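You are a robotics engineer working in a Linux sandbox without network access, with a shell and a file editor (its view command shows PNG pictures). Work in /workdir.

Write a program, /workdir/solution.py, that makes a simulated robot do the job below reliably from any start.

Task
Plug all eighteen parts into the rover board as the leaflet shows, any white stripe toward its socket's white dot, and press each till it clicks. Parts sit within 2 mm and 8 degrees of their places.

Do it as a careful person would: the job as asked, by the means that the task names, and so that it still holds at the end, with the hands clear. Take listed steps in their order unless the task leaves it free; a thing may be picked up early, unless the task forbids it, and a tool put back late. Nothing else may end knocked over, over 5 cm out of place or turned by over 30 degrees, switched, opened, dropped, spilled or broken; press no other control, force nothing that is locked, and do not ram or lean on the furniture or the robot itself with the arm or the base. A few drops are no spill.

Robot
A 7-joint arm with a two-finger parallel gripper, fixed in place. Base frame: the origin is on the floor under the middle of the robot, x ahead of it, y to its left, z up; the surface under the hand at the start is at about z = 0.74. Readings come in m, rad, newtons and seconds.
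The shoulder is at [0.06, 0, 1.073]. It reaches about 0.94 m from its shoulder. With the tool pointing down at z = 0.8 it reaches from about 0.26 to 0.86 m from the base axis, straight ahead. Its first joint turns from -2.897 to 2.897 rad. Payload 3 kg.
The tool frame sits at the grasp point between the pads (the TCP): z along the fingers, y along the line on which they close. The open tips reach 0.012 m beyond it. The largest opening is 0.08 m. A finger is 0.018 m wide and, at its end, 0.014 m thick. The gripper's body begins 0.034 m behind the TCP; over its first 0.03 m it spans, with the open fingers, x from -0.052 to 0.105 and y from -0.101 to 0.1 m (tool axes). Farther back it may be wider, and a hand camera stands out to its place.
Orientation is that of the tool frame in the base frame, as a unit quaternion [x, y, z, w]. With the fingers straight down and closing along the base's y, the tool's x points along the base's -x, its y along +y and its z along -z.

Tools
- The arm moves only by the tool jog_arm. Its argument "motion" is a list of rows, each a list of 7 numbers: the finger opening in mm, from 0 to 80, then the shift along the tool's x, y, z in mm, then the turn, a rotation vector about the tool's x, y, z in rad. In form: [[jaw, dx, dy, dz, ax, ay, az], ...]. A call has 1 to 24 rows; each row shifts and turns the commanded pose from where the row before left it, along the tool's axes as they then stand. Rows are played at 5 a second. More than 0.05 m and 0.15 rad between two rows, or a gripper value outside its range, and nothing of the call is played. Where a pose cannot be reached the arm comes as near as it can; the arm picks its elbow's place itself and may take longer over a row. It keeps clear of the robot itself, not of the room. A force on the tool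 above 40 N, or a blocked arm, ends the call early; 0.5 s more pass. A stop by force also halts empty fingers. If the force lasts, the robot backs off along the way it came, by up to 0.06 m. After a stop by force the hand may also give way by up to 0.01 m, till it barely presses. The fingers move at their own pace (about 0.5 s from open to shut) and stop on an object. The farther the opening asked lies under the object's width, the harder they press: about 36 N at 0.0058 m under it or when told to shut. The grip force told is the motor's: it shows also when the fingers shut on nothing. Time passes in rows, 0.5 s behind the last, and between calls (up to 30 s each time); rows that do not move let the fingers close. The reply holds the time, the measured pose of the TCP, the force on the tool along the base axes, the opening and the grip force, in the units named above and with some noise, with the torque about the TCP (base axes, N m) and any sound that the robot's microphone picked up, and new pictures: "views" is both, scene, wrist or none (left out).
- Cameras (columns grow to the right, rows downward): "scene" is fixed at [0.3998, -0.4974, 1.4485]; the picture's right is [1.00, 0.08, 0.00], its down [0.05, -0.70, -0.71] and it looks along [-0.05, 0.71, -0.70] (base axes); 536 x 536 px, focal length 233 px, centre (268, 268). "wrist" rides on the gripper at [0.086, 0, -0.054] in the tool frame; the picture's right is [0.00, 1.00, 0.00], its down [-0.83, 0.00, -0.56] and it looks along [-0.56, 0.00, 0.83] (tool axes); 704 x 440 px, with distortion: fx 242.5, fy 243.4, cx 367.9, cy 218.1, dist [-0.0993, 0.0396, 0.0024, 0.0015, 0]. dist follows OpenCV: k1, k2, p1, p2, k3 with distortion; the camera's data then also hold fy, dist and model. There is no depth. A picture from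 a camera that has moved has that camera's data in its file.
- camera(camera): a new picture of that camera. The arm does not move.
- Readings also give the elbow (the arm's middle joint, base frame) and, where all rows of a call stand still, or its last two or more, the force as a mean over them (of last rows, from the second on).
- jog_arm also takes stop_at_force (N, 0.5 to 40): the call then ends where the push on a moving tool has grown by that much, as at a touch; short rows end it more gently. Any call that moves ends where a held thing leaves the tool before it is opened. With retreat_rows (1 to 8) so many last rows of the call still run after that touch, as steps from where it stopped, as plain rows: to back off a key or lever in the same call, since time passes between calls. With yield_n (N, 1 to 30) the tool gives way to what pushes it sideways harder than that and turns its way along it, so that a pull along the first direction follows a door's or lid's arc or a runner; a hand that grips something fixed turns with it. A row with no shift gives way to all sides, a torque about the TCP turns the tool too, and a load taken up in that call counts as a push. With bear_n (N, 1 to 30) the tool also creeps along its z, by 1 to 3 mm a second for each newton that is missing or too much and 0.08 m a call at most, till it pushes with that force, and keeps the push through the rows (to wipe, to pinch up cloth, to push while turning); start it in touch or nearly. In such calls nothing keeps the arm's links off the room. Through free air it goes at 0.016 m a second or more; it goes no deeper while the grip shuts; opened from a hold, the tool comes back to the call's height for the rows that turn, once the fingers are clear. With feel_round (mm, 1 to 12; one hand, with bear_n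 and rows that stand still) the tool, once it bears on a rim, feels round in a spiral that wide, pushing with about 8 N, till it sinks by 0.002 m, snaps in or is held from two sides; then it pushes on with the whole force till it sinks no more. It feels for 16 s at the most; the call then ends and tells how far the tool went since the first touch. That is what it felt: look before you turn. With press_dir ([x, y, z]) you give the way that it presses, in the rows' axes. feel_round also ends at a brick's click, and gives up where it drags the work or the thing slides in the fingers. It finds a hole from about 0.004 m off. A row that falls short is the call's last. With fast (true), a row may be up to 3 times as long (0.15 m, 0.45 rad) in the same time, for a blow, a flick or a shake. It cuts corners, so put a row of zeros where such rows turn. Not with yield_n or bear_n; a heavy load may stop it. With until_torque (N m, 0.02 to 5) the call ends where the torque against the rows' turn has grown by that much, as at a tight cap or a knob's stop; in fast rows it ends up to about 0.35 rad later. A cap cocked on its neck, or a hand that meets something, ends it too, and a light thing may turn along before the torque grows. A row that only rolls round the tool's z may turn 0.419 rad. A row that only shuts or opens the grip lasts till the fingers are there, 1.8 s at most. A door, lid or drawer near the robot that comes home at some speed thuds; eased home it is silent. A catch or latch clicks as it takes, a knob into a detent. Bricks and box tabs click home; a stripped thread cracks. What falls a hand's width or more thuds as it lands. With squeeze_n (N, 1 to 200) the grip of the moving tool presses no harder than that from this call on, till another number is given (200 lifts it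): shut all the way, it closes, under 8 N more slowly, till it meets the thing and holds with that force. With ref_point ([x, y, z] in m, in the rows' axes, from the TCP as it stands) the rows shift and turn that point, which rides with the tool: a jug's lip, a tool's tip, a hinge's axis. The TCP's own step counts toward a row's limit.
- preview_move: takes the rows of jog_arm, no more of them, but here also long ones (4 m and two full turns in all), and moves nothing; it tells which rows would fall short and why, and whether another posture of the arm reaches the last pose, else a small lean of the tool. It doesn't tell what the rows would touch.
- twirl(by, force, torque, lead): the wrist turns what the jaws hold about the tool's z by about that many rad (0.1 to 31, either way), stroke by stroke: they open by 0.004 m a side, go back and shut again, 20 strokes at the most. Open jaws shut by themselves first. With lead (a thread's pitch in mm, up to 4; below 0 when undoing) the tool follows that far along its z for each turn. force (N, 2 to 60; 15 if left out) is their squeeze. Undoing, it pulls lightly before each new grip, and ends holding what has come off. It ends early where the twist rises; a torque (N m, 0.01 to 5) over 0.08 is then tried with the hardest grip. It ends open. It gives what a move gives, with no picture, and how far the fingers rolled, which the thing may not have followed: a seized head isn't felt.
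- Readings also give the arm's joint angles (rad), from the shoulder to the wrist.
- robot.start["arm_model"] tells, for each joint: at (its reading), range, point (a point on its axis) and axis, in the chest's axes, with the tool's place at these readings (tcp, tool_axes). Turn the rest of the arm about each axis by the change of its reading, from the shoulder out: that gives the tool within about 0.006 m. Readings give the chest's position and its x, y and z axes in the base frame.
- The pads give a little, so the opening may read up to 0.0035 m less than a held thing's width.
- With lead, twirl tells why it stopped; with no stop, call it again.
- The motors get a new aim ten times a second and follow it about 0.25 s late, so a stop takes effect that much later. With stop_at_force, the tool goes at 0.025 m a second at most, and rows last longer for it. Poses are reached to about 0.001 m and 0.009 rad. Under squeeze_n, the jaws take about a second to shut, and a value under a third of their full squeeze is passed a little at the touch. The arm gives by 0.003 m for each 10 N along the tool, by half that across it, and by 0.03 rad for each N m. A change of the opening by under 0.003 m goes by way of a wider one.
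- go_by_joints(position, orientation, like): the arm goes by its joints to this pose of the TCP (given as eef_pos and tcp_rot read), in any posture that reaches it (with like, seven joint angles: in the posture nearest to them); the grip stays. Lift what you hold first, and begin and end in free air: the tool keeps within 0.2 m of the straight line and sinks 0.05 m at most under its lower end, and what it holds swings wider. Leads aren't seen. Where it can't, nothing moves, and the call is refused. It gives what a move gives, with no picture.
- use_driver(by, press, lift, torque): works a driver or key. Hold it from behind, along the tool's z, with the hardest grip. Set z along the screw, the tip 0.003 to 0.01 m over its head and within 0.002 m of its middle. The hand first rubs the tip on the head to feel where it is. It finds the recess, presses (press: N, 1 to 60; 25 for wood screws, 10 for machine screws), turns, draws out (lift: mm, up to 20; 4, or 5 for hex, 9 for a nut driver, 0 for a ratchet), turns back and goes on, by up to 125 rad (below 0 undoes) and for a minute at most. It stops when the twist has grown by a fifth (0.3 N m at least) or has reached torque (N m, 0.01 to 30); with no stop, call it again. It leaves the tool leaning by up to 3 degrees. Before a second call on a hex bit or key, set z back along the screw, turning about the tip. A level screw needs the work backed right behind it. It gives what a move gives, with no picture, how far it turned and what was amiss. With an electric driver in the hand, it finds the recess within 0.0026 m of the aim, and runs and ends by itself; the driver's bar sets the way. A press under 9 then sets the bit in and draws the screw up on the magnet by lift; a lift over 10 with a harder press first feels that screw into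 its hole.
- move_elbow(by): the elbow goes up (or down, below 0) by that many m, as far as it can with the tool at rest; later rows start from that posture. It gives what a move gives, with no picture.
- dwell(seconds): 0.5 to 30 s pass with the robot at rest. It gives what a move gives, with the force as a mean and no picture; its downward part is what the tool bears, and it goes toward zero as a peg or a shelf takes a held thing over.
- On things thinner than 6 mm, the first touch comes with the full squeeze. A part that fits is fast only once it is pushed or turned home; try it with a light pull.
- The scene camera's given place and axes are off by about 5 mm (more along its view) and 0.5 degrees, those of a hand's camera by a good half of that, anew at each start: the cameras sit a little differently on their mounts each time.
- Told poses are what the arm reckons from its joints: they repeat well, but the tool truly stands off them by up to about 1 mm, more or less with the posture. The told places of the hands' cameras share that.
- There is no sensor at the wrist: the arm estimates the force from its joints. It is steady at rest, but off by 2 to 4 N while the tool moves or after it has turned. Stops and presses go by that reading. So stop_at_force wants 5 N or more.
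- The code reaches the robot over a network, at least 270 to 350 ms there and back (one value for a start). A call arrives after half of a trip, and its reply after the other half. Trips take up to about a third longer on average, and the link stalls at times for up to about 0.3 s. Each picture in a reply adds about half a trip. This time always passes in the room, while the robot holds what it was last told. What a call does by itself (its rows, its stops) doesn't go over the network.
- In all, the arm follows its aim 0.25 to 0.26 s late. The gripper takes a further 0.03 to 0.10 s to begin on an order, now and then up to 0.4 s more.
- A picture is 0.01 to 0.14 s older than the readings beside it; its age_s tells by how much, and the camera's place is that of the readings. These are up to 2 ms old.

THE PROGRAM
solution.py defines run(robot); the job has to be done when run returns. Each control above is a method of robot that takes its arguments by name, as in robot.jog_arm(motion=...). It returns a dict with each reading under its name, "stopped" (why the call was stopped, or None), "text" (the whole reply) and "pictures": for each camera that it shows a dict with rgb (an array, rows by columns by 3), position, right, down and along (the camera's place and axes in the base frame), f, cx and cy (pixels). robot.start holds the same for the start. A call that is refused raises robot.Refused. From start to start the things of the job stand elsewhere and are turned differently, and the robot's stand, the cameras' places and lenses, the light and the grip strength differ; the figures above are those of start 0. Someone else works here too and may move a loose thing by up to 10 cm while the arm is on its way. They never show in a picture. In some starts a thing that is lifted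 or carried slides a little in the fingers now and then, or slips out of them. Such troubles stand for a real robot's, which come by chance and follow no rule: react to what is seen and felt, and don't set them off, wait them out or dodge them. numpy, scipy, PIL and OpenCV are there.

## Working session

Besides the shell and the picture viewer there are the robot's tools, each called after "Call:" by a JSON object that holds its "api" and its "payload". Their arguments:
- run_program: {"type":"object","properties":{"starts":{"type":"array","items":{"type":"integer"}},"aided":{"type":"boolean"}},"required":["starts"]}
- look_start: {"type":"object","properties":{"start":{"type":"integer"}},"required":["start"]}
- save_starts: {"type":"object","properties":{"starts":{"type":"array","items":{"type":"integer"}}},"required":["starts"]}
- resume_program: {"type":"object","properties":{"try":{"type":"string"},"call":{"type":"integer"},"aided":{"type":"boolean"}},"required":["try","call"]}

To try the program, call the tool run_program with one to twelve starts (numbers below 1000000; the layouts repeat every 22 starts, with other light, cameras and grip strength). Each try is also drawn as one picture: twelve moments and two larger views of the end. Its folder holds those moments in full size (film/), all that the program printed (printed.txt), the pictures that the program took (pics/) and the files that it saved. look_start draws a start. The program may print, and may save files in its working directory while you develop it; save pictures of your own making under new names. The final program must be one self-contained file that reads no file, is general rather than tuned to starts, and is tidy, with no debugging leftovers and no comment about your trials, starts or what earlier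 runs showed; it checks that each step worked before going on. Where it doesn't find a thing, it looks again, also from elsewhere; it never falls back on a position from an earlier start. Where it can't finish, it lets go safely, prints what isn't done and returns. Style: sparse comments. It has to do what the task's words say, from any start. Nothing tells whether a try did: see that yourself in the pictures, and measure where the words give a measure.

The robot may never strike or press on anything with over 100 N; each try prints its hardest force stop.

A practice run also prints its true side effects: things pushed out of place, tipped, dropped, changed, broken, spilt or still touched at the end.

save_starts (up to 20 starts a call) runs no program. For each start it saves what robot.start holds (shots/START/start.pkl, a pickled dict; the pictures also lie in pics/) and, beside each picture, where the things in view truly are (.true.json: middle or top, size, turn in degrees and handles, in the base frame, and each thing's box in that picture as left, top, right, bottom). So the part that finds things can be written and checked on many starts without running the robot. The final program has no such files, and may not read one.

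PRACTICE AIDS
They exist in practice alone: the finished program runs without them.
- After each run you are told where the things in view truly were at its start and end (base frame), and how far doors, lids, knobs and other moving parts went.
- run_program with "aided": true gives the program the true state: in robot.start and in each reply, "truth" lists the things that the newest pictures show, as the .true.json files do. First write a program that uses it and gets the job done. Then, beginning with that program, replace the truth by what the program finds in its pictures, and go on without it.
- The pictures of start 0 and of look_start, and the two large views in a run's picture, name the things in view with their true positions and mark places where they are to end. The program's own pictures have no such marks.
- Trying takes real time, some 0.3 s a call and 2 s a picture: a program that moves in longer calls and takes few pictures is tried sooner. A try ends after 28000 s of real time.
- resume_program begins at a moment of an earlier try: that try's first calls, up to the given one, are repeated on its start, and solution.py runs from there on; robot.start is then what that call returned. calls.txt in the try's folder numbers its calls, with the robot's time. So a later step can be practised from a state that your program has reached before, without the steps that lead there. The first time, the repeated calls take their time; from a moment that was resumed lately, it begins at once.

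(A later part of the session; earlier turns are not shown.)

```bash
cd /workdir; cat > dev/ev.sh <<'E'
#!/bin/bash
# unusual events of a run
for r in "$@"; do echo "#### $r"; grep -a -v "====\|press True\|seated .* True\|preview no\|hold fit\|picked\|let go\|plan PLUG c[0-2]\| inspect .*fit\|^final\|calibrated" /workdir/runs/$r/printed.txt | sed 's/the force on the tool changed by as much a/touch/; s/stopped in row/row/' | cut -c1-${W:-170}; done
E
chmod +x dev/ev.sh; dev/ev.sh 018_start3 | head -90
```

```text
#### 018_start3
[30 84s r533] survey 18 holder [  -1. -176.    7.] [   5. -294.] [-384. -120.] [ 40.3 114.9] relay [ -66. -253.    8.] tilt 90 fit 0.79; relay [-204. -259.    7.] tilt 90
[34 126s r571]  plan PLUG c3.2 axx slant 25 pick 64c goal 25 lv1 hold 0.36 -> [65. 61. 33.] tilt 0 
[36 139s r580]  DOUBT
[40 152s r596]  plan PLUG c3.4 axx slant 25 pick 65c goal 25 lv1 hold 0.35 -> [65. 61. 33.] tilt 0 
[173 430s r837]  plan move c5.8 axy slant 20 pick 23c goal 20 lv0 hold 0.79 -> [ -34. -128.   17.] tilt 0 levelled
[341 774s r1103]  holder rise 6.0
[342 780s r1109]  holder rise 6.0
[343 785s r1114]    ! row 19: the held thing left the tool; the command ['stopped in row 19: the held thing left the tool; the commanded pose is now the measured one'] [ 
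[345 791s r1120]    ! row 13: the force on the tool passed its limit at [] [  30.9 -142.6   66.8] [ 0.8 -1.3  2.3] [ 1.3  0.4 -0.4  2.4  0.3  0.4 -1. ]
DRIVE 2: the arm was stopped on its way
[365 832s r1212] survey 8 holder [ -48. -140.    7.] [   5. -294.] [-384. -120.] [ 40.3 114.9] relay [ -66. -253.    8.] tilt 90 fit 0.79; motor driver [-213.  -81.    7.
[379 901s r1250]  holder rise 2.0
[408 958s r1299]  plan move c4.7 axx slant 60 pick 31c goal 55 lv1 hold 0.61 -> [116. -26.  34.] tilt 5 
[421 996s r1322]    ! row 5: touch [] [125.9 -25.3  57.4] [-1.7 -1.7  5.7] [ 0.8  0.7 -0.4  1.9  1.4  1.3  0.5]
[422 997s r1323]    ! row 3: touch [] [125.  -23.8  57.8] [-2.8 -0.1  7.7] [ 0.8  0.7 -0.4  1.9  1.3  1.3  0.6]
DRIVE 3: something is in the way
[425 1000s r1326]  PUT AWAY
[427 1008s r1333]    ! row 3: touch [] [159.3 -86.4  52. ] [-2.9 -0.7  4.9] [ 1.4  0.6 -0.7  2.3  0.8  0.5  1.1]
[428 1009s r1335]    ! row 3: touch [] [159.6 -86.4  52.1] [-3.8 -3.4  5.4] [ 1.4  0.6 -0.7  2.2  0.8  0.6  1.1]
[431 1012s r1338]  PUT AWAY
[443 1040s r1371]  plan move c7.9 axx slant 65 pick 25c goal 60 lv0 hold 0.23 -> [ 218. -161.   12.] tilt 5 
[511 1197s r1546] survey 6 holder [ -48. -142.    7.] [   5. -294.] [-384. -120.] [ 40.3 114.9] relay [ -66. -253.    8.] tilt 90 fit 0.79; relay [-203. -277.    8.] tilt
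[526 1261s r1666] survey 6 holder [ -50. -142.    7.] [   5. -294.] [-384. -120.] [ 40.3 114.9] relay [ -66. -253.    8.] tilt 90 fit 0.79; relay [-203. -277.    8.] tilt
[541 1327s r1753] survey 7 holder [ -44. -142.    7.] [   5. -294.] [-384. -120.] [ 40.3 114.9] relay [ -66. -253.    8.] tilt 90 fit 0.79; relay [-203. -277.    8.] tilt
[545 1369s r1773]  plan move c4.5 axx slant 55 pick 35c goal 55 lv1 hold 0.72 -> [ 218. -236.   11.] tilt 0 
[604 1503s r1851]  plan move c3.9 axx slant 35 pick 55 goal 35c lv1 hold 0.44 -> [  44. -239.   11.] tilt 0 
[654 1614s r1919]  seated K2 False 1 [ 1.7  0.2  1.9  1.4 -3.4 -0.8] truth d[-0.8  0.4  0.4] tilt 1
[679 1691s r1968]  press False  xy [ 0.  -3.7]
[684 1702s r1978]  press False  xy [-3.7 -0.6]
[689 1714s r1988]  press False  xy [-1.9  2.6]
[693 1722s r1995]  press False  xy [-2.2  2.8]
[697 1730s r2002]  press False  xy [-2.2  4.1]
[701 1738s r2009]  press False  xy [-3.2  3.5]
[705 1746s r2016]  press False  xy [-0.2  3.3]
BUZZER: it does not go in
[709 1751s r2020]  PUT AWAY
[714 1765s r2032]    ! row 3: touch [] [ 101.8 -151.5   35.1] [-4.6 -4.1 20.9] [ 0.6  0.4  0.1  2.5  0.1  0.3 -2.1]
[720 1785s r2060]  inspect [ 101. -151.   24.] NOTHING 6
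[725 1818s r2078]  plan move c35.3 axx slant 180 pick 1 goal 1 lv1 hold 0.78 -> [ 197. -173.    9.] tilt 179 
[749 1877s r2110]  plan move c11.4 axy slant 130 pick 51 goal 40c lv1 hold 0.43 -> [-226. -203.   15.] tilt 90 
[783 1978s r2175]  press False  xy [-12.1   0.1]
BUZZER: it sits badly in the fingers
[788 1985s r2183]  PUT AWAY
[790 1992s r2191]    ! row 3: touch [] [  88.9 -109.9   48.2] [-2.4 -1.3 -1.1] [ 0.7  0.4  0.   2.3 -0.   0.4 -1.4]
[791 1994s r2192]    ! row 2: touch [] [  88.4 -109.3   48.1] [ 1.  -0.2  2.2] [ 0.7  0.4  0.   2.3 -0.   0.4 -1.3]
[794 1997s r2195]  PUT AWAY
[798 2009s r2208]    ! row 2: touch [] [  44.3 -201.5   23.2] [-0.2 -1.9  2.2] [ 1.3  0.4 -0.2  2.6  0.5  0.2  1. ]
[804 2025s r2228]  plan move c4.8 axy slant 95 pick 1 goal 5c lv1 hold 0.46 -> [-127. -119.   15.] tilt 90 
[817 2064s r2256]    ! row 5: touch [] [-130.1 -116.9   45.5] [-0.2 -0.1  0.8] [ 1.   0.6  0.2  2.1  0.1  0.4 -1.1]
[818 2065s r2257]    ! row 3: touch [] [-130.  -116.9   45.2] [-3.9  0.5  2.5] [ 1.   0.6  0.2  2.1  0.1  0.4 -1.1]
BUZZER: something is in the way
[821 2069s r2260]  PUT AWAY
[823 2076s r2268]    ! row 4: touch [] [-123.7 -109.1   46.4] [0.3 0.3 2.1] [ 1.5  0.6 -0.3  2.1  0.3  0.3  0.4]
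[824 2078s r2270]    ! row 3: touch [] [-124.2 -109.2   45.9] [-0.3 -0.6  2.8] [ 1.5  0.6 -0.3  2.1  0.3  0.3  0.4]
[827 2081s r2274]  PUT AWAY
[836 2106s r2312]  inspect [-180. -130.   22.] NOTHING 6
[840 2132s r2338]  plan move c7.2 axx slant 90 pick 4c goal 0 lv1 hold 0.45 -> [ 170. -185.    8.] tilt 90 
[861 2185s r2383]  plan move c6.4 axx slant 90 pick 4c goal 0 lv1 hold 0.68 -> [ 194. -182.    8.] tilt 90 
[886 2247s r2428]  plan move c6.0 axx slant 90 pick 3 goal 0 lv1 hold 0.62 -> [-199. -242.   15.] tilt 90 
[901 2290s r2451]    ! row 3: touch [] [-200.5 -247.8   34.4] [ 5.   3.6 25.9] [ 0.9  0.6  0.4  2.2 -0.5  0.4 -2. ]
[908 2310s r2480]  plan move c6.0 axx slant 95 pick 9 goal 5c lv1 hold 0.63 -> [-202. -245.   15.] tilt 90 
[917 2340s r2496]  holder rise 6.0
[918 2345s r2502]  holder rise 10.0
[919 2350s r2508]  holder rise 6.0
[920 2354s r2513]    ! row 13: the force on the tool passed its limit at [] [-200.  -249.6   33.5] [-0.5  0.7 -2.1] [ 1.1  0.5  0.2  2.3 -0.7  0.3 -1.8]
[920 2354s r2513]  holder rise 6.0
BUZZER: it is wedged on the holder
[942 2402s r2665] survey 5 holder [ -42. -148.    7.] [   5. -294.] [-384. -120.] [ 40.3 114.9] red fuse [109.  70.  30.] tilt 88 fit 0.36; controller [-129. -189.   30.]
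[946 2443s r2709]  plan move c6.8 axx slant 110 pick 8c goal 20c lv1 hold 0.70 -> [-214. -209.   15.] tilt 90 
[954 2477s r2719]    ! row 2: the force on the tool passed its limit at  [] [-198.5 -240.6   36.4] [ 5.  -5.8 31.3] [ 0.7  0.6  0.6  2.2 -0.5  0.6 -2.1]
[955 2478s r2722]  holder rise 2.0
[966 2505s r2781]  plan move c5.5 axx slant 95 pick 8c goal 5 lv1 hold 0.69 -> [149.  -2.  18.] tilt 90 
[974 2545s r2793]  holder rise 10.0
[975 2550s r2797]  holder rise 10.0
[976 2555s r2802]  holder rise 10.0
[977 2561s r2807]  holder rise 10.0
BUZZER: it is wedged on the holder
[998 2607s r2989] survey 5 holder [ -42. -148.    7.] [   5. -294.] [-384. -120.] [ 40.3 114.9] red fuse [109.  70.  30.] tilt 88 fit 0.36; controller [-129. -189.   30.]
[1003 2653s r3053]  plan PLUG c7.7 axx slant 40 pick 63c goal 40 lv1 hold 0.22 -> [105. -50.  33.] tilt 0 
[1011 2701s r3065]  holder rise 6.0
[1012 2702s r3067]    !  ['out of reach, approached as far as the arm can: row 3 (row 3: joint 5, 7 at its end (1 is at the shoulder); short by 0.003 m and 0.052 rad)'] [
[1012 2702s r3067]  holder rise 10.0
[1013 2704s r3069]    !  ['out of reach, approached as far as the arm can: row 3 (row 3: joint 5, 7 at its end (1 is at the shoulder); short by 0.004 m and 0.105 rad)'] [
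[1013 2704s r3069]  holder rise 10.0
[1014 2706s r3072]    !  ['out of reach, approached as far as the arm can: row 3 (row 3: joint 5, 7 at its end (1 is at the shoulder); short by 0.003 m and 0.087 rad)'] [
[1014 2706s r3072]  holder rise 10.0
BUZZER: it is wedged on the holder
[1020 2717s r3079]  GO BY JOINTS [0.07, 1.396, 1.436, 2.501, -2.573, 1.855, 1.991]
[1036 2758s r3215] survey 5 holder [ -44. -148.    7.] [   5. -294.] [-384. -120.] [ 40.3 114.9] red fuse [109.  70.  30.] tilt 88 fit 0.36; controller [-129. -189.   30.
```

```bash
cd /workdir; wc -l src/*.py; cat src/00_head.py src/40_arm.py
```

```text
   78 src/00_head.py
   83 src/10_shape.py
   89 src/20_models.py
  158 src/30_fit.py
  193 src/35_recognise.py
  120 src/40_arm.py
   94 src/50_board.py
  236 src/60_bench.py
  227 src/70_plan.py
  486 src/80_job.py
 1764 total
"""Plug the eighteen parts into the rover board. Lengths are in mm, poses are 4 x 4 matrices."""
import collections
import contextlib
import functools
import itertools

import cv2
import numpy as np
from scipy import ndimage
from scipy.optimize import least_squares
from scipy.spatial.transform import Rotation

cv2.setNumThreads(1)
EX, EY, EZ = np.eye(3)
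DEG = np.pi / 180


# ---------------------------------------------------------------- geometry

def rot(vector):
    return cv2.Rodrigues(np.asarray(vector, float))[0]


def rotvec(R):
    return Rotation.from_matrix(R[:3, :3]).as_rotvec()


def pose(R=np.eye(3), p=(0, 0, 0)):
    T = np.eye(4)
    T[:3, :3], T[:3, 3] = R, p
    return T


def inv(T):
    return pose(T[:3, :3].T, -T[:3, 3] @ T[:3, :3])


def apply(T, points):
    return np.asarray(points) @ T[:3, :3].T + T[:3, 3]


def shifted(T, by):
    return pose(T[:3, :3], T[:3, 3] + by)


def twist(x):
    return pose(rot(x[3:]), x[:3])


def untwist(T):
    return np.r_[T[:3, 3], rotvec(T)]


def norm(v):
    return np.linalg.norm(v, axis=-1)


def unit(v):
    return v / np.maximum(norm(v), 1e-9)[..., None]


def angle(a, b):
    return np.arccos(np.clip(np.sum(unit(a) * unit(b), -1), -1, 1))


def ramp(x, zero, one):
    return np.clip((x - zero) / (one - zero), 0, 1)


def facing(direction):
    """Axes whose z is the given direction."""
    z = unit(np.asarray(direction, float))
    x = unit(np.cross(z, EZ if abs(z[2]) < 0.999 else EY))
    return np.c_[x, np.cross(z, x), z]


def blur(image, sigma):
    return cv2.GaussianBlur(image, (0, 0), sigma).reshape(image.shape)
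# ---------------------------------------------------------------- the arm

SHOULDER = np.array([60.0, 0.0, 1073.0])


def pointing_down(heading, pitch=0.0):
    """Tool axes with the camera looking toward `heading`; a positive pitch lowers the camera."""
    return rot(EZ * heading) @ np.diag([-1.0, 1, -1]) @ rot(-EY * pitch)


def wrist_turn(T):
    """The bearing of the wrist, and the tool's heading from it as the last joint sees it."""
    x, z = T[..., :3, 0], T[..., :3, 2]
    level = x + x[..., 2:] / (1.000001 - z[..., 2:]) * (z - EZ)
    wrist = T[..., :3, 3] - 207 * z - SHOULDER
    bearing = np.arctan2(wrist[..., 1], wrist[..., 0])
    return bearing, (np.arctan2(-level[..., 1], -level[..., 0]) - bearing + 0.75 * np.pi) % (2 * np.pi) - 0.75 * np.pi


def attitude(T):
    """The tool's lean, as a rotation vector, and its heading."""
    return unit(np.cross(-EZ, T[:3, 2])) * angle(-EZ, T[:3, 2]), sum(wrist_turn(T))


def strain(T):
    """0 for tool poses that the arm takes with ease, 1 and more for those that it can't."""
    z = T[..., :3, 2]
    d = T[..., :3, 3] - 207 * z - SHOULDER
    along = np.sum(d * z, -1)
    d = d - 88 * unit(d - along[..., None] * z)
    stretch, (bearing, turn) = np.clip(norm(d), 100, 900), wrist_turn(T)
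    forearm = np.arcsin(d[..., 2] / stretch) - np.arccos(np.minimum((47600 + stretch ** 2) / (785.6 * stretch), 1)) - 0.21
    outward = z[..., 0] * np.cos(bearing) + z[..., 1] * np.sin(bearing)
    bend, sideways = forearm - np.arctan2(z[..., 2], outward), z[..., 1] * np.cos(bearing) - z[..., 0] * np.sin(bearing)
    last = np.maximum(abs(turn - 0.785), abs(turn - 0.785 + 0.55 * np.arctan2(sideways, np.maximum(bend, 0) + 0.25)))
    return np.max([(stretch - 690) / 22, (300 - stretch) / 50, (last - 2.35) / 0.38, (0.15 - bend - 0.3 * abs(sideways)) / 0.65, 0 * turn], 0)


def upright(T):
    return pose(pointing_down(attitude(T)[1]), T[:3, 3])


def between(A, B, step=45.0, turn=0.13):
    """Poses from A (left out) to B, turning the way that the last joint allows."""
    (lean0, heading0), (lean1, heading1) = attitude(A), attitude(B)
    swing = np.hypot(1.1 * norm(lean1 - lean0), heading1 - heading0)
    count = int(max(1, np.ceil(norm(B[:3, 3] - A[:3, 3]) / step), np.ceil(swing / turn)))
    return [pose(rot(lean0 + f * (lean1 - lean0)) @ pointing_down(heading0 + f * (heading1 - heading0)),
                 A[:3, 3] + f * (B[:3, 3] - A[:3, 3])) for f in np.arange(1, count + 1) / count]


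def looking_at(spot, heading, height, back, pitch=0.0):
    """The tool pose that puts the camera that far above and behind a spot."""
    R = pointing_down(heading, pitch)
    eye = spot + height * EZ - back * np.array([np.cos(heading), np.sin(heading), 0])
    return pose(R, eye - R @ CAMERA[:3, 3])


class Arm:
    def __init__(self, robot):
        self.robot, self.lens, self.picture = robot, Lens(), None
        self.note(robot.start)
        self.jaw, self.aim = min(self.opening, 80.0), self.T

    def note(self, reading):
        self.reading = reading
        self.T = pose(Rotation.from_quat(reading["tcp_rot"]).as_matrix(), np.array(reading["eef_pos"]) * 1000)
        self.opening = reading["width"] * 1000
        self.force = np.array(reading.get("mean force", reading["ft_force"]))
        if "wrist" in reading["pictures"]:
            self.picture = Picture(reading, self.lens)

    def play(self, poses, jaw=None, look=False, **options):
        """Aim at the poses, one a row. False if the arm was stopped or fell short."""
        self.jaw = self.jaw if jaw is None else float(np.clip(jaw, 0, 80))
        while poses:
            now, poses = poses[:24], poses[24:]
            rows = [[self.jaw, *map(float, untwist(inv(a) @ b))] for a, b in zip([self.aim] + now, now)]
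            self.note(self.robot.jog_arm(motion=rows, views="wrist" if look and not poses else "none", **options))
            failed = self.reading["stopped"] or "out of reach" in self.reading["text"]
            self.aim = self.T if failed or "bear_n" in options or "yield_n" in options else now[-1]
            if failed:
                return False
        return True

    def move(self, *stops, step=45.0, **options):
        poses = []
        for stop in stops:
            poses += between(poses[-1] if poses else self.aim, stop, step) + [stop]
        return self.play(poses + [stops[-1]], **options)

    def wait(self, rows=3, **options):
        return self.play([self.aim] * rows, **options)

    def creep(self, goal, rows=2, **options):
        """Shift the aim by what the tool lacks to the goal, since it sticks a little."""
        lack = goal[:3, 3] - self.T[:3, 3]
        return self.play([pose(goal[:3, :3], self.aim[:3, 3] + lack * (0.7, 0.7, 0.9))] * rows, **options)

    @property
    def is_twisted(self):
        return abs(self.reading["joint angles"][4]) > 2.2 or self.reading["joint angles"][5] < -0.3

    def go_by_joints(self, T):
        bearing, turn = wrist_turn(T)
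        self.note(self.robot.go_by_joints(position=list(T[:3, 3] / 1000), orientation=list(Rotation.from_matrix(T[:3, :3]).as_quat()),
                                          like=[float(bearing), 0.4, 0.0, 1.9, 0.0, 0.7, float(-turn)]))
        self.aim = self.T

    def can_follow(self, stops):
        poses = [self.aim]
        for stop in stops:
            poses += between(poses[-1], stop, 400, 1.0)
        for count in (len(poses), len(poses) // 2):
            try:
                rows = [[self.jaw, *map(float, untwist(inv(a) @ b))] for a, b in zip(poses, poses[1:count])]
                return "every row is in reach" in self.robot.preview_move(motion=rows[:24])["text"]
            except self.robot.Refused:
                continue
        return True
```

```bash
cd /workdir; cat src/70_plan.py
```

```text
# ---------------------------------------------------------------- planning grips and moves

TIP = 12.2


def skin(section, half_width, spacing):
    """Points on a solid with that outline in the tool's x-z plane."""
    section = np.array(section, float)
    rim = np.concatenate([np.linspace(a, b, int(norm(b - a) / spacing) + 1, endpoint=False) for a, b in zip(section, np.roll(section, -1, 0))])
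    inside = [p for p in grid_points(section.min(0), section.max(0), 1.5 * spacing).reshape(-1, 2)
              if cv2.pointPolygonTest(section.astype(np.float32), tuple(p), False) > 0]
    ys = np.linspace(-half_width, half_width, int(2 * half_width / spacing) + 2)
    return np.array([(x, y, z) for y in ys for x, z in rim] + [(x, y, z) for y in ys[[0, -1]] for x, z in inside])


BODY = np.concatenate([skin([(-22, -34), (22, -34), (32, -45), (32, -110), (-32, -110), (-32, -45)], 101, 11),
                       skin([(-32, -34), (-45, -34), (-52, -45.7), (-52, -110), (-32, -110)], 45, 11),
                       skin([(32, -55), (70, -55), (97, -49.5), (105, -61), (105, -85), (32, -115)], 28, 11),
                       [(r * np.cos(a), r * np.sin(a), z) for z, r in ((-120, 48), (-140, 55), (-165, 62), (-200, 70), (-260, 70))
                        for a in np.arange(24) * np.pi / 12]])
# a finger: x, z, the share of its thickness, and that thickness
FINGER = np.array([(x * (1 + (TIP - z) / 280), z, share, 14 + max(4 - z, 0) * 0.34) for z in (TIP, 8, 4, -1, -7, -14, -22, -32)
                   for x in np.linspace(-9, 9, 5) for share in np.linspace(0, 1, 5) if z == TIP or abs(x) == 9 or share == 1])


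class Space:
    """The room for the hand above the bench's height map."""

    def __init__(self, bench, without=None):
        self.bench, self.top = bench, bench.heights(without)
        self.frame = shifted(inv(bench.plane(0)), (*(0.5 - MAP[0]), 0))
        self.maps = np.array([cv2.dilate(self.top, disc(margin)) for margin in (1, 3, 5)])

    def over(self, P, level):
        """Heights of points (poses, xyz, points) in the map's frame over the map widened by 1, 3 or 5 mm."""
        rows, columns = self.top.shape
        cells = np.clip(P[:, 1], 0, rows - 1).astype(np.int32) * columns + np.clip(P[:, 0], 0, columns - 1).astype(np.int32)
        return P[:, 2] - self.maps.take(cells + np.reshape(level, (-1, 1)) * self.top.size)

    def placed(self, T, points):
        T = (self.frame @ T).astype(np.float32)
        return T[:, :3, :3] @ points.T.astype(np.float32) + T[:, :3, 3:]

    def finger_room(self, T, width, gap=0.0, level=0):
        """How far the fingers, from that width out to a gap on each side, could sink."""
        across = np.reshape(width, (-1, 1)) / 2 + FINGER[:, 2] * (FINGER[:, 3] + np.reshape(gap, (-1, 1)))
        middle = self.placed(T, np.c_[FINGER[:, 0], 0 * FINGER[:, 0], FINGER[:, 1]])
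        out = ((self.frame @ T)[:, :3, 1:2] * across[:, None]).astype(np.float32)
        return np.minimum(self.over(middle + out, level), self.over(middle - out, level)).min(1) - 0.7

    def body_room(self, T):
        return self.over(self.placed(T, BODY), 2).min(1) - 2.0

    def room(self, T, width, load=None):
        room = np.minimum(self.finger_room(T, width, 0, 2), self.body_room(T))
        return room if load is None else np.minimum(room, self.over(self.placed(T, load), 2).min(1))


class Grips:
    """Tool poses G in a part's frame, each with the width held, the gap at each finger and the margin kept."""

    def __init__(self, kind, G, width, gap, level, cost):
        self.kind, self.G, self.width, self.gap, self.level, self.cost = kind, G, width, gap, level, cost

    def __getitem__(self, chosen):
        return type(self)(self.kind, *(column[chosen] for column in (self.G, self.width, self.gap, self.level, self.cost)))

    @property
    def slant(self):
        return np.arccos(np.clip(-self.G[..., 2, 2], -1, 1))

    def hold(self):
        """The share of the gripped faces that the pads cover, and how far off the part's axis they do."""
        lo, hi = self.kind.body
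        a, f = (v.ravel() for v in np.meshgrid(np.linspace(-0.47, 0.47, 15), np.linspace(0.06, 0.94, 8)))
        side = abs(np.cross(self.G[:, :3, 1], EZ))
        length, bottom = side @ (hi - lo), abs(self.G[:, :2, 1]) @ self.kind.faces_from
        a, z = a * length[:, None], hi[2] + f * (bottom - hi[2])[:, None]
        P = (a[..., None] * side[:, None] + z[..., None] * EZ - self.G[:, None, :3, 3]) @ self.G[:, :3, :3]
        inside = ramp(abs(P[..., 0]), 9.3, 8.3) * ramp(P[..., 2], TIP + 0.3, TIP - 0.7) * (P[..., 2] > -8)
        return inside.mean(1) * np.maximum(length / 18, 1), abs(np.sum(a * inside, 1)) / (inside.sum(1) + 1e-6)

    def fitted(self, space, P, weight=1.0, opened=True, most_strain=1.0):
        """The grips that work with the part at P, each raised as far as it must be."""
        T = P @ self.G
        grips = self[(T[:, 2, 2] < -0.27) & (abs(T[:, 2, 1]) < 0.6) & (strain(T) < most_strain)]
        up = P[2, :3] - (grips.G[:, :3, 1] @ P[2, :3])[:, None] * grips.G[:, :3, 1]
        lift = -space.finger_room(P @ grips.G, grips.width, grips.gap if opened else 2.6, grips.level)
        grips, lift, up = grips[lift < 11], lift[lift < 11], up[lift < 11]
        lift = np.maximum(np.maximum(lift, 0), -space.body_room(P @ grips.G))
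        grips.G[:, :3, 3] += lift[:, None] * up / (up @ P[2, :3])[:, None]
        T = P @ grips.G
        grips.cost += weight * (angle(T[:, :3, 2], -EZ) / (45 * DEG)) ** 2 + 3 * T[:, 2, 1] ** 2 + 1.5 * strain(T) ** 2 + 0.06 * lift
        grips = grips[lift < 11]
        return grips[grips.hold()[0] > 0.1]

    def avoiding(self, part):
        """With a higher cost for grips like those that have failed on the part."""
        grips, T = self[np.arange(len(self.G))], part.T @ self.G
        for failed in part.failed_grips:
            grips.cost += (abs(T[:, :3, 1] @ failed[:3, 1]) > 0.9) * (1.5 + 2.5 * (T[:, :3, 2] @ failed[:3, 2] > 0.97))
        return grips

    def ranked(self, space, P):
        """With the quality of the hold counted in, the best first; they must still be free at P."""
        grips = self[space.finger_room(P @ self.G, self.width, self.gap, self.level) > -0.3]
        share, off_axis = grips.hold()
        grips.cost += 4 * ramp(share, 0.5, 0.05) ** 2 + 0.15 * off_axis
        return grips[np.argsort(grips.cost)]


class Pinches(Grips):
    """Grips from above on whatever the jaws meet, good only for getting a part out of a tight place."""

    def hold(self):
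        depth = TIP - ((self.kind.shape.points - self.G[:, None, :3, 3]) @ self.G[:, :3, 2:])[..., 0].min(1)
        return ramp(depth, 2, 10), 0 * depth


def all_pinches(part):
    points, rows = part.kind.shape.points @ part.T[:3, :3].T, []
    for heading, level in itertools.product(np.arange(36) * 10 * DEG, (0, 1)):
        R = pointing_down(heading)
        lo, hi = (points @ R).min(0), (points @ R).max(0)
        at = part.at + R @ (*(lo + hi)[:2] / 2, min(hi[2], lo[2] + 15) - TIP)
        rows.append((inv(part.T) @ pose(R, at), (hi - lo)[1], 2.6 + level, level, 5 + 0.25 * (hi - lo)[1] + 0.7 * (1 - level)))
    return Pinches(part.kind, *map(np.array, zip(*rows)))


@functools.cache
def all_grips(kind):
    rows, anchor = [], (13.2 - kind.height / 2) * EZ
    for closing, slant, side, level in itertools.product((EY, -EY, EX, -EX), np.arange(-180, 180, 5), (0, -4.5, 4.5), (0, 1)):
        R = rot(closing * slant * DEG) @ np.c_[np.cross(closing, -EZ), closing, -EZ]
        rows.append((pose(R, anchor - R @ (side, 0, 9.3)), abs(closing) @ kind.size, 2.6 + 2.4 * level, level,
                     0.4 * abs(closing[int(kind.size[1] < 10)]) + 0.06 * abs(side) + 0.7 * (1 - level)))
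    return Grips(kind, *map(np.array, zip(*rows)))


Move = collections.namedtuple("Move", "cost grip start goal final")


def resting_places(space, part, rng):
    """Poses in which to set a part down, drawn at random, each with a cost."""
    bench, kind = space.bench, part.kind
    xy, level = grid_points(*MAP, 1.0)[::3, ::3], space.top[::3, ::3]
    uneven = (cv2.dilate(space.top, disc(6)) - cv2.erode(space.top, disc(6)))[::3, ::3]
    inside = -np.max(bench.beyond(xy), 0)
    near_drop = (space.top - cv2.erode(space.top, np.ones((41, 41))))[::3, ::3] > 5
    on_board = level > BOARD_TOP - 1
    weight = np.where(near_drop, 3 + 9 * on_board, ~on_board) * ((uneven < 0.3) & (inside > 26) & (level < BOARD_TOP + 1) & (abs(xy[..., 0]) < 330))
    turned = [(0.0, EX, 90)] + [(0.0, EY, 90)] * int(kind.size[0] < 35 and kind.size[1] > 10)
    upright = [(0.0, EX, 0), (0.0, EX, 0), (0.6, EX, 5), (0.6, EY, 5)]
    lo, hi = kind.shape.lo.min(0), kind.shape.hi.max(0)
    outline = np.array(list(itertools.product(*np.linspace(lo, hi, 3).T)))
    for n, cell in enumerate(rng.choice(weight.size, 5000, p=weight.ravel() / weight.sum())):
        options = upright if kind.striped and (part.tilt < 40 * DEG or part.tilt < 135 * DEG and n % 3) else turned
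        cost, axis, degrees = options[rng.integers(len(options))]
        R = rot(axis * degrees * DEG * rng.choice((-1, 1)))
        if n % 8 == 0 and (part.tilt > 20 * DEG or not kind.striped):
            cost, R = 1.0, part.T[:3, :3]
        R = bench.board[:3, :3] @ rot(EZ * np.pi / 2 * (rng.integers(4) + rng.integers(2) * rng.random())) @ R
        z = level.flat[cell]
        T = pose(R, bench.spot(xy.reshape(-1, 2)[cell], z - (kind.shape.points @ R[2]).min()))
        ground = space.placed(T[None], outline)
        ground[:, 2] = z
        if space.over(ground, 1).min() > -0.3 and space.over(ground, 0).max() < 0.3:
            yield cost + 0.001 * norm(T[:3, 3] - part.at) + 0.6 * on_board.flat[cell] + 2 * ramp(inside.flat[cell], 55, 26), T


def pick_ups(space, part):
    """(pose, grips) for the part as it lies, and as jaws that close level will turn it."""
    grips = all_grips(part.kind).avoiding(part)
    ways = [(part.T, grips.fitted(space, part.T, 0.6))]
    for k in (0, 1):
        axis = part.T[:3, k]
        if 0.1 < abs(axis[2]) < 0.75:
            level = unit(axis * (1, 1, 0))
            start = pose(rot(unit(np.cross(axis, level)) * angle(axis, level)) @ part.T[:3, :3], part.at)
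            some = grips[abs(grips.G[:, k, 1]) > 0.5]
            some.gap += np.maximum(abs(part.kind.shape.points @ (level @ part.T[:3, :3])).max() - some.width / 2, 0)
            some.cost += 0.5 + 6 * abs(axis[2])
            ways.append((start, some.fitted(space, start, 0.6)))
    ways.append((part.T, all_pinches(part).avoiding(part).fitted(space, part.T)))
    return [(start, grips) for start, grips in ways if len(grips.G)]


def distinct(moves, count):
    kept = []
    for move in sorted(moves, key=lambda m: m.cost):
        if len(kept) < count and not any(m.goal is move.goal and norm(rotvec(inv(m.grip.G) @ move.grip.G)) < 0.15 for m in kept):
            kept.append(move)
    return kept


def plan_moves(space, part, socket, rng, aside=False):
    """Ways to take a part to its socket or else to a better place, the best first; or just aside."""
    kind, sources = part.kind, pick_ups(space, part)
    seats = [space.bench.seat(socket) @ turn for turn in (np.eye(4), HALF_TURN)[:2 - kind.striped]]

    def plugging(grips, seat):
        return grips[grips.slant < (27 if kind.striped else 62) * DEG].fitted(space, seat, 1.5, False)

    ways = [(plugging(grips, seat).ranked(space, start), start, seat) for start, grips in sources for seat in seats
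            if type(grips) is Grips and (not kind.striped or part.tilt < 50 * DEG and norm(rotvec(inv(start) @ part.T)) < 20 * DEG)]
    direct = distinct([Move(g.cost[i], g[i], start, seat, True) for g, start, seat in ways for i in range(len(g.G))], 0 if aside else 8)
    yield from (move for move in direct if move.cost < 6)

    at_seats = [plugging(all_grips(kind), seat) for seat in seats]

    def prospect(T):
        costs = np.concatenate([grips.fitted(space, T, 0.6).ranked(space, T).cost for grips in at_seats])
        return costs.min() if len(costs) else 12 + all_grips(kind)[::6].fitted(space, T).slant.min(initial=np.pi) / (6 * DEG)

    moves = []
    for n, (cost, T) in enumerate(resting_places(space, part, rng) if sources else ()):
        if aside and (norm(T[:3, 3] - part.at) < 70 or space.bench.is_on_board(T[:3, 3])):
            continue
        ways = [(grips.fitted(space, T, 0.6, most_strain=0.6).ranked(space, start), start) for start, grips in sources
                if type(grips) is Grips or angle(T[2, :3], start[2, :3]) < 6 * DEG]
        ways = [(g.cost[0], g[0], start) for g, start in ways if len(g.G)]
        if ways:
            effort, grip, start = min(ways, key=lambda w: w[0])
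            moves.append(Move(1 + cost + effort + prospect(T), grip, start, T, False))
        if n > 700 or len(moves) > 250 or sum(m.cost < 12 for m in moves) > (10 if n > 200 else 50):
            break
    yield from distinct(moves + [move for move in direct if move.cost >= 6], 25)
```

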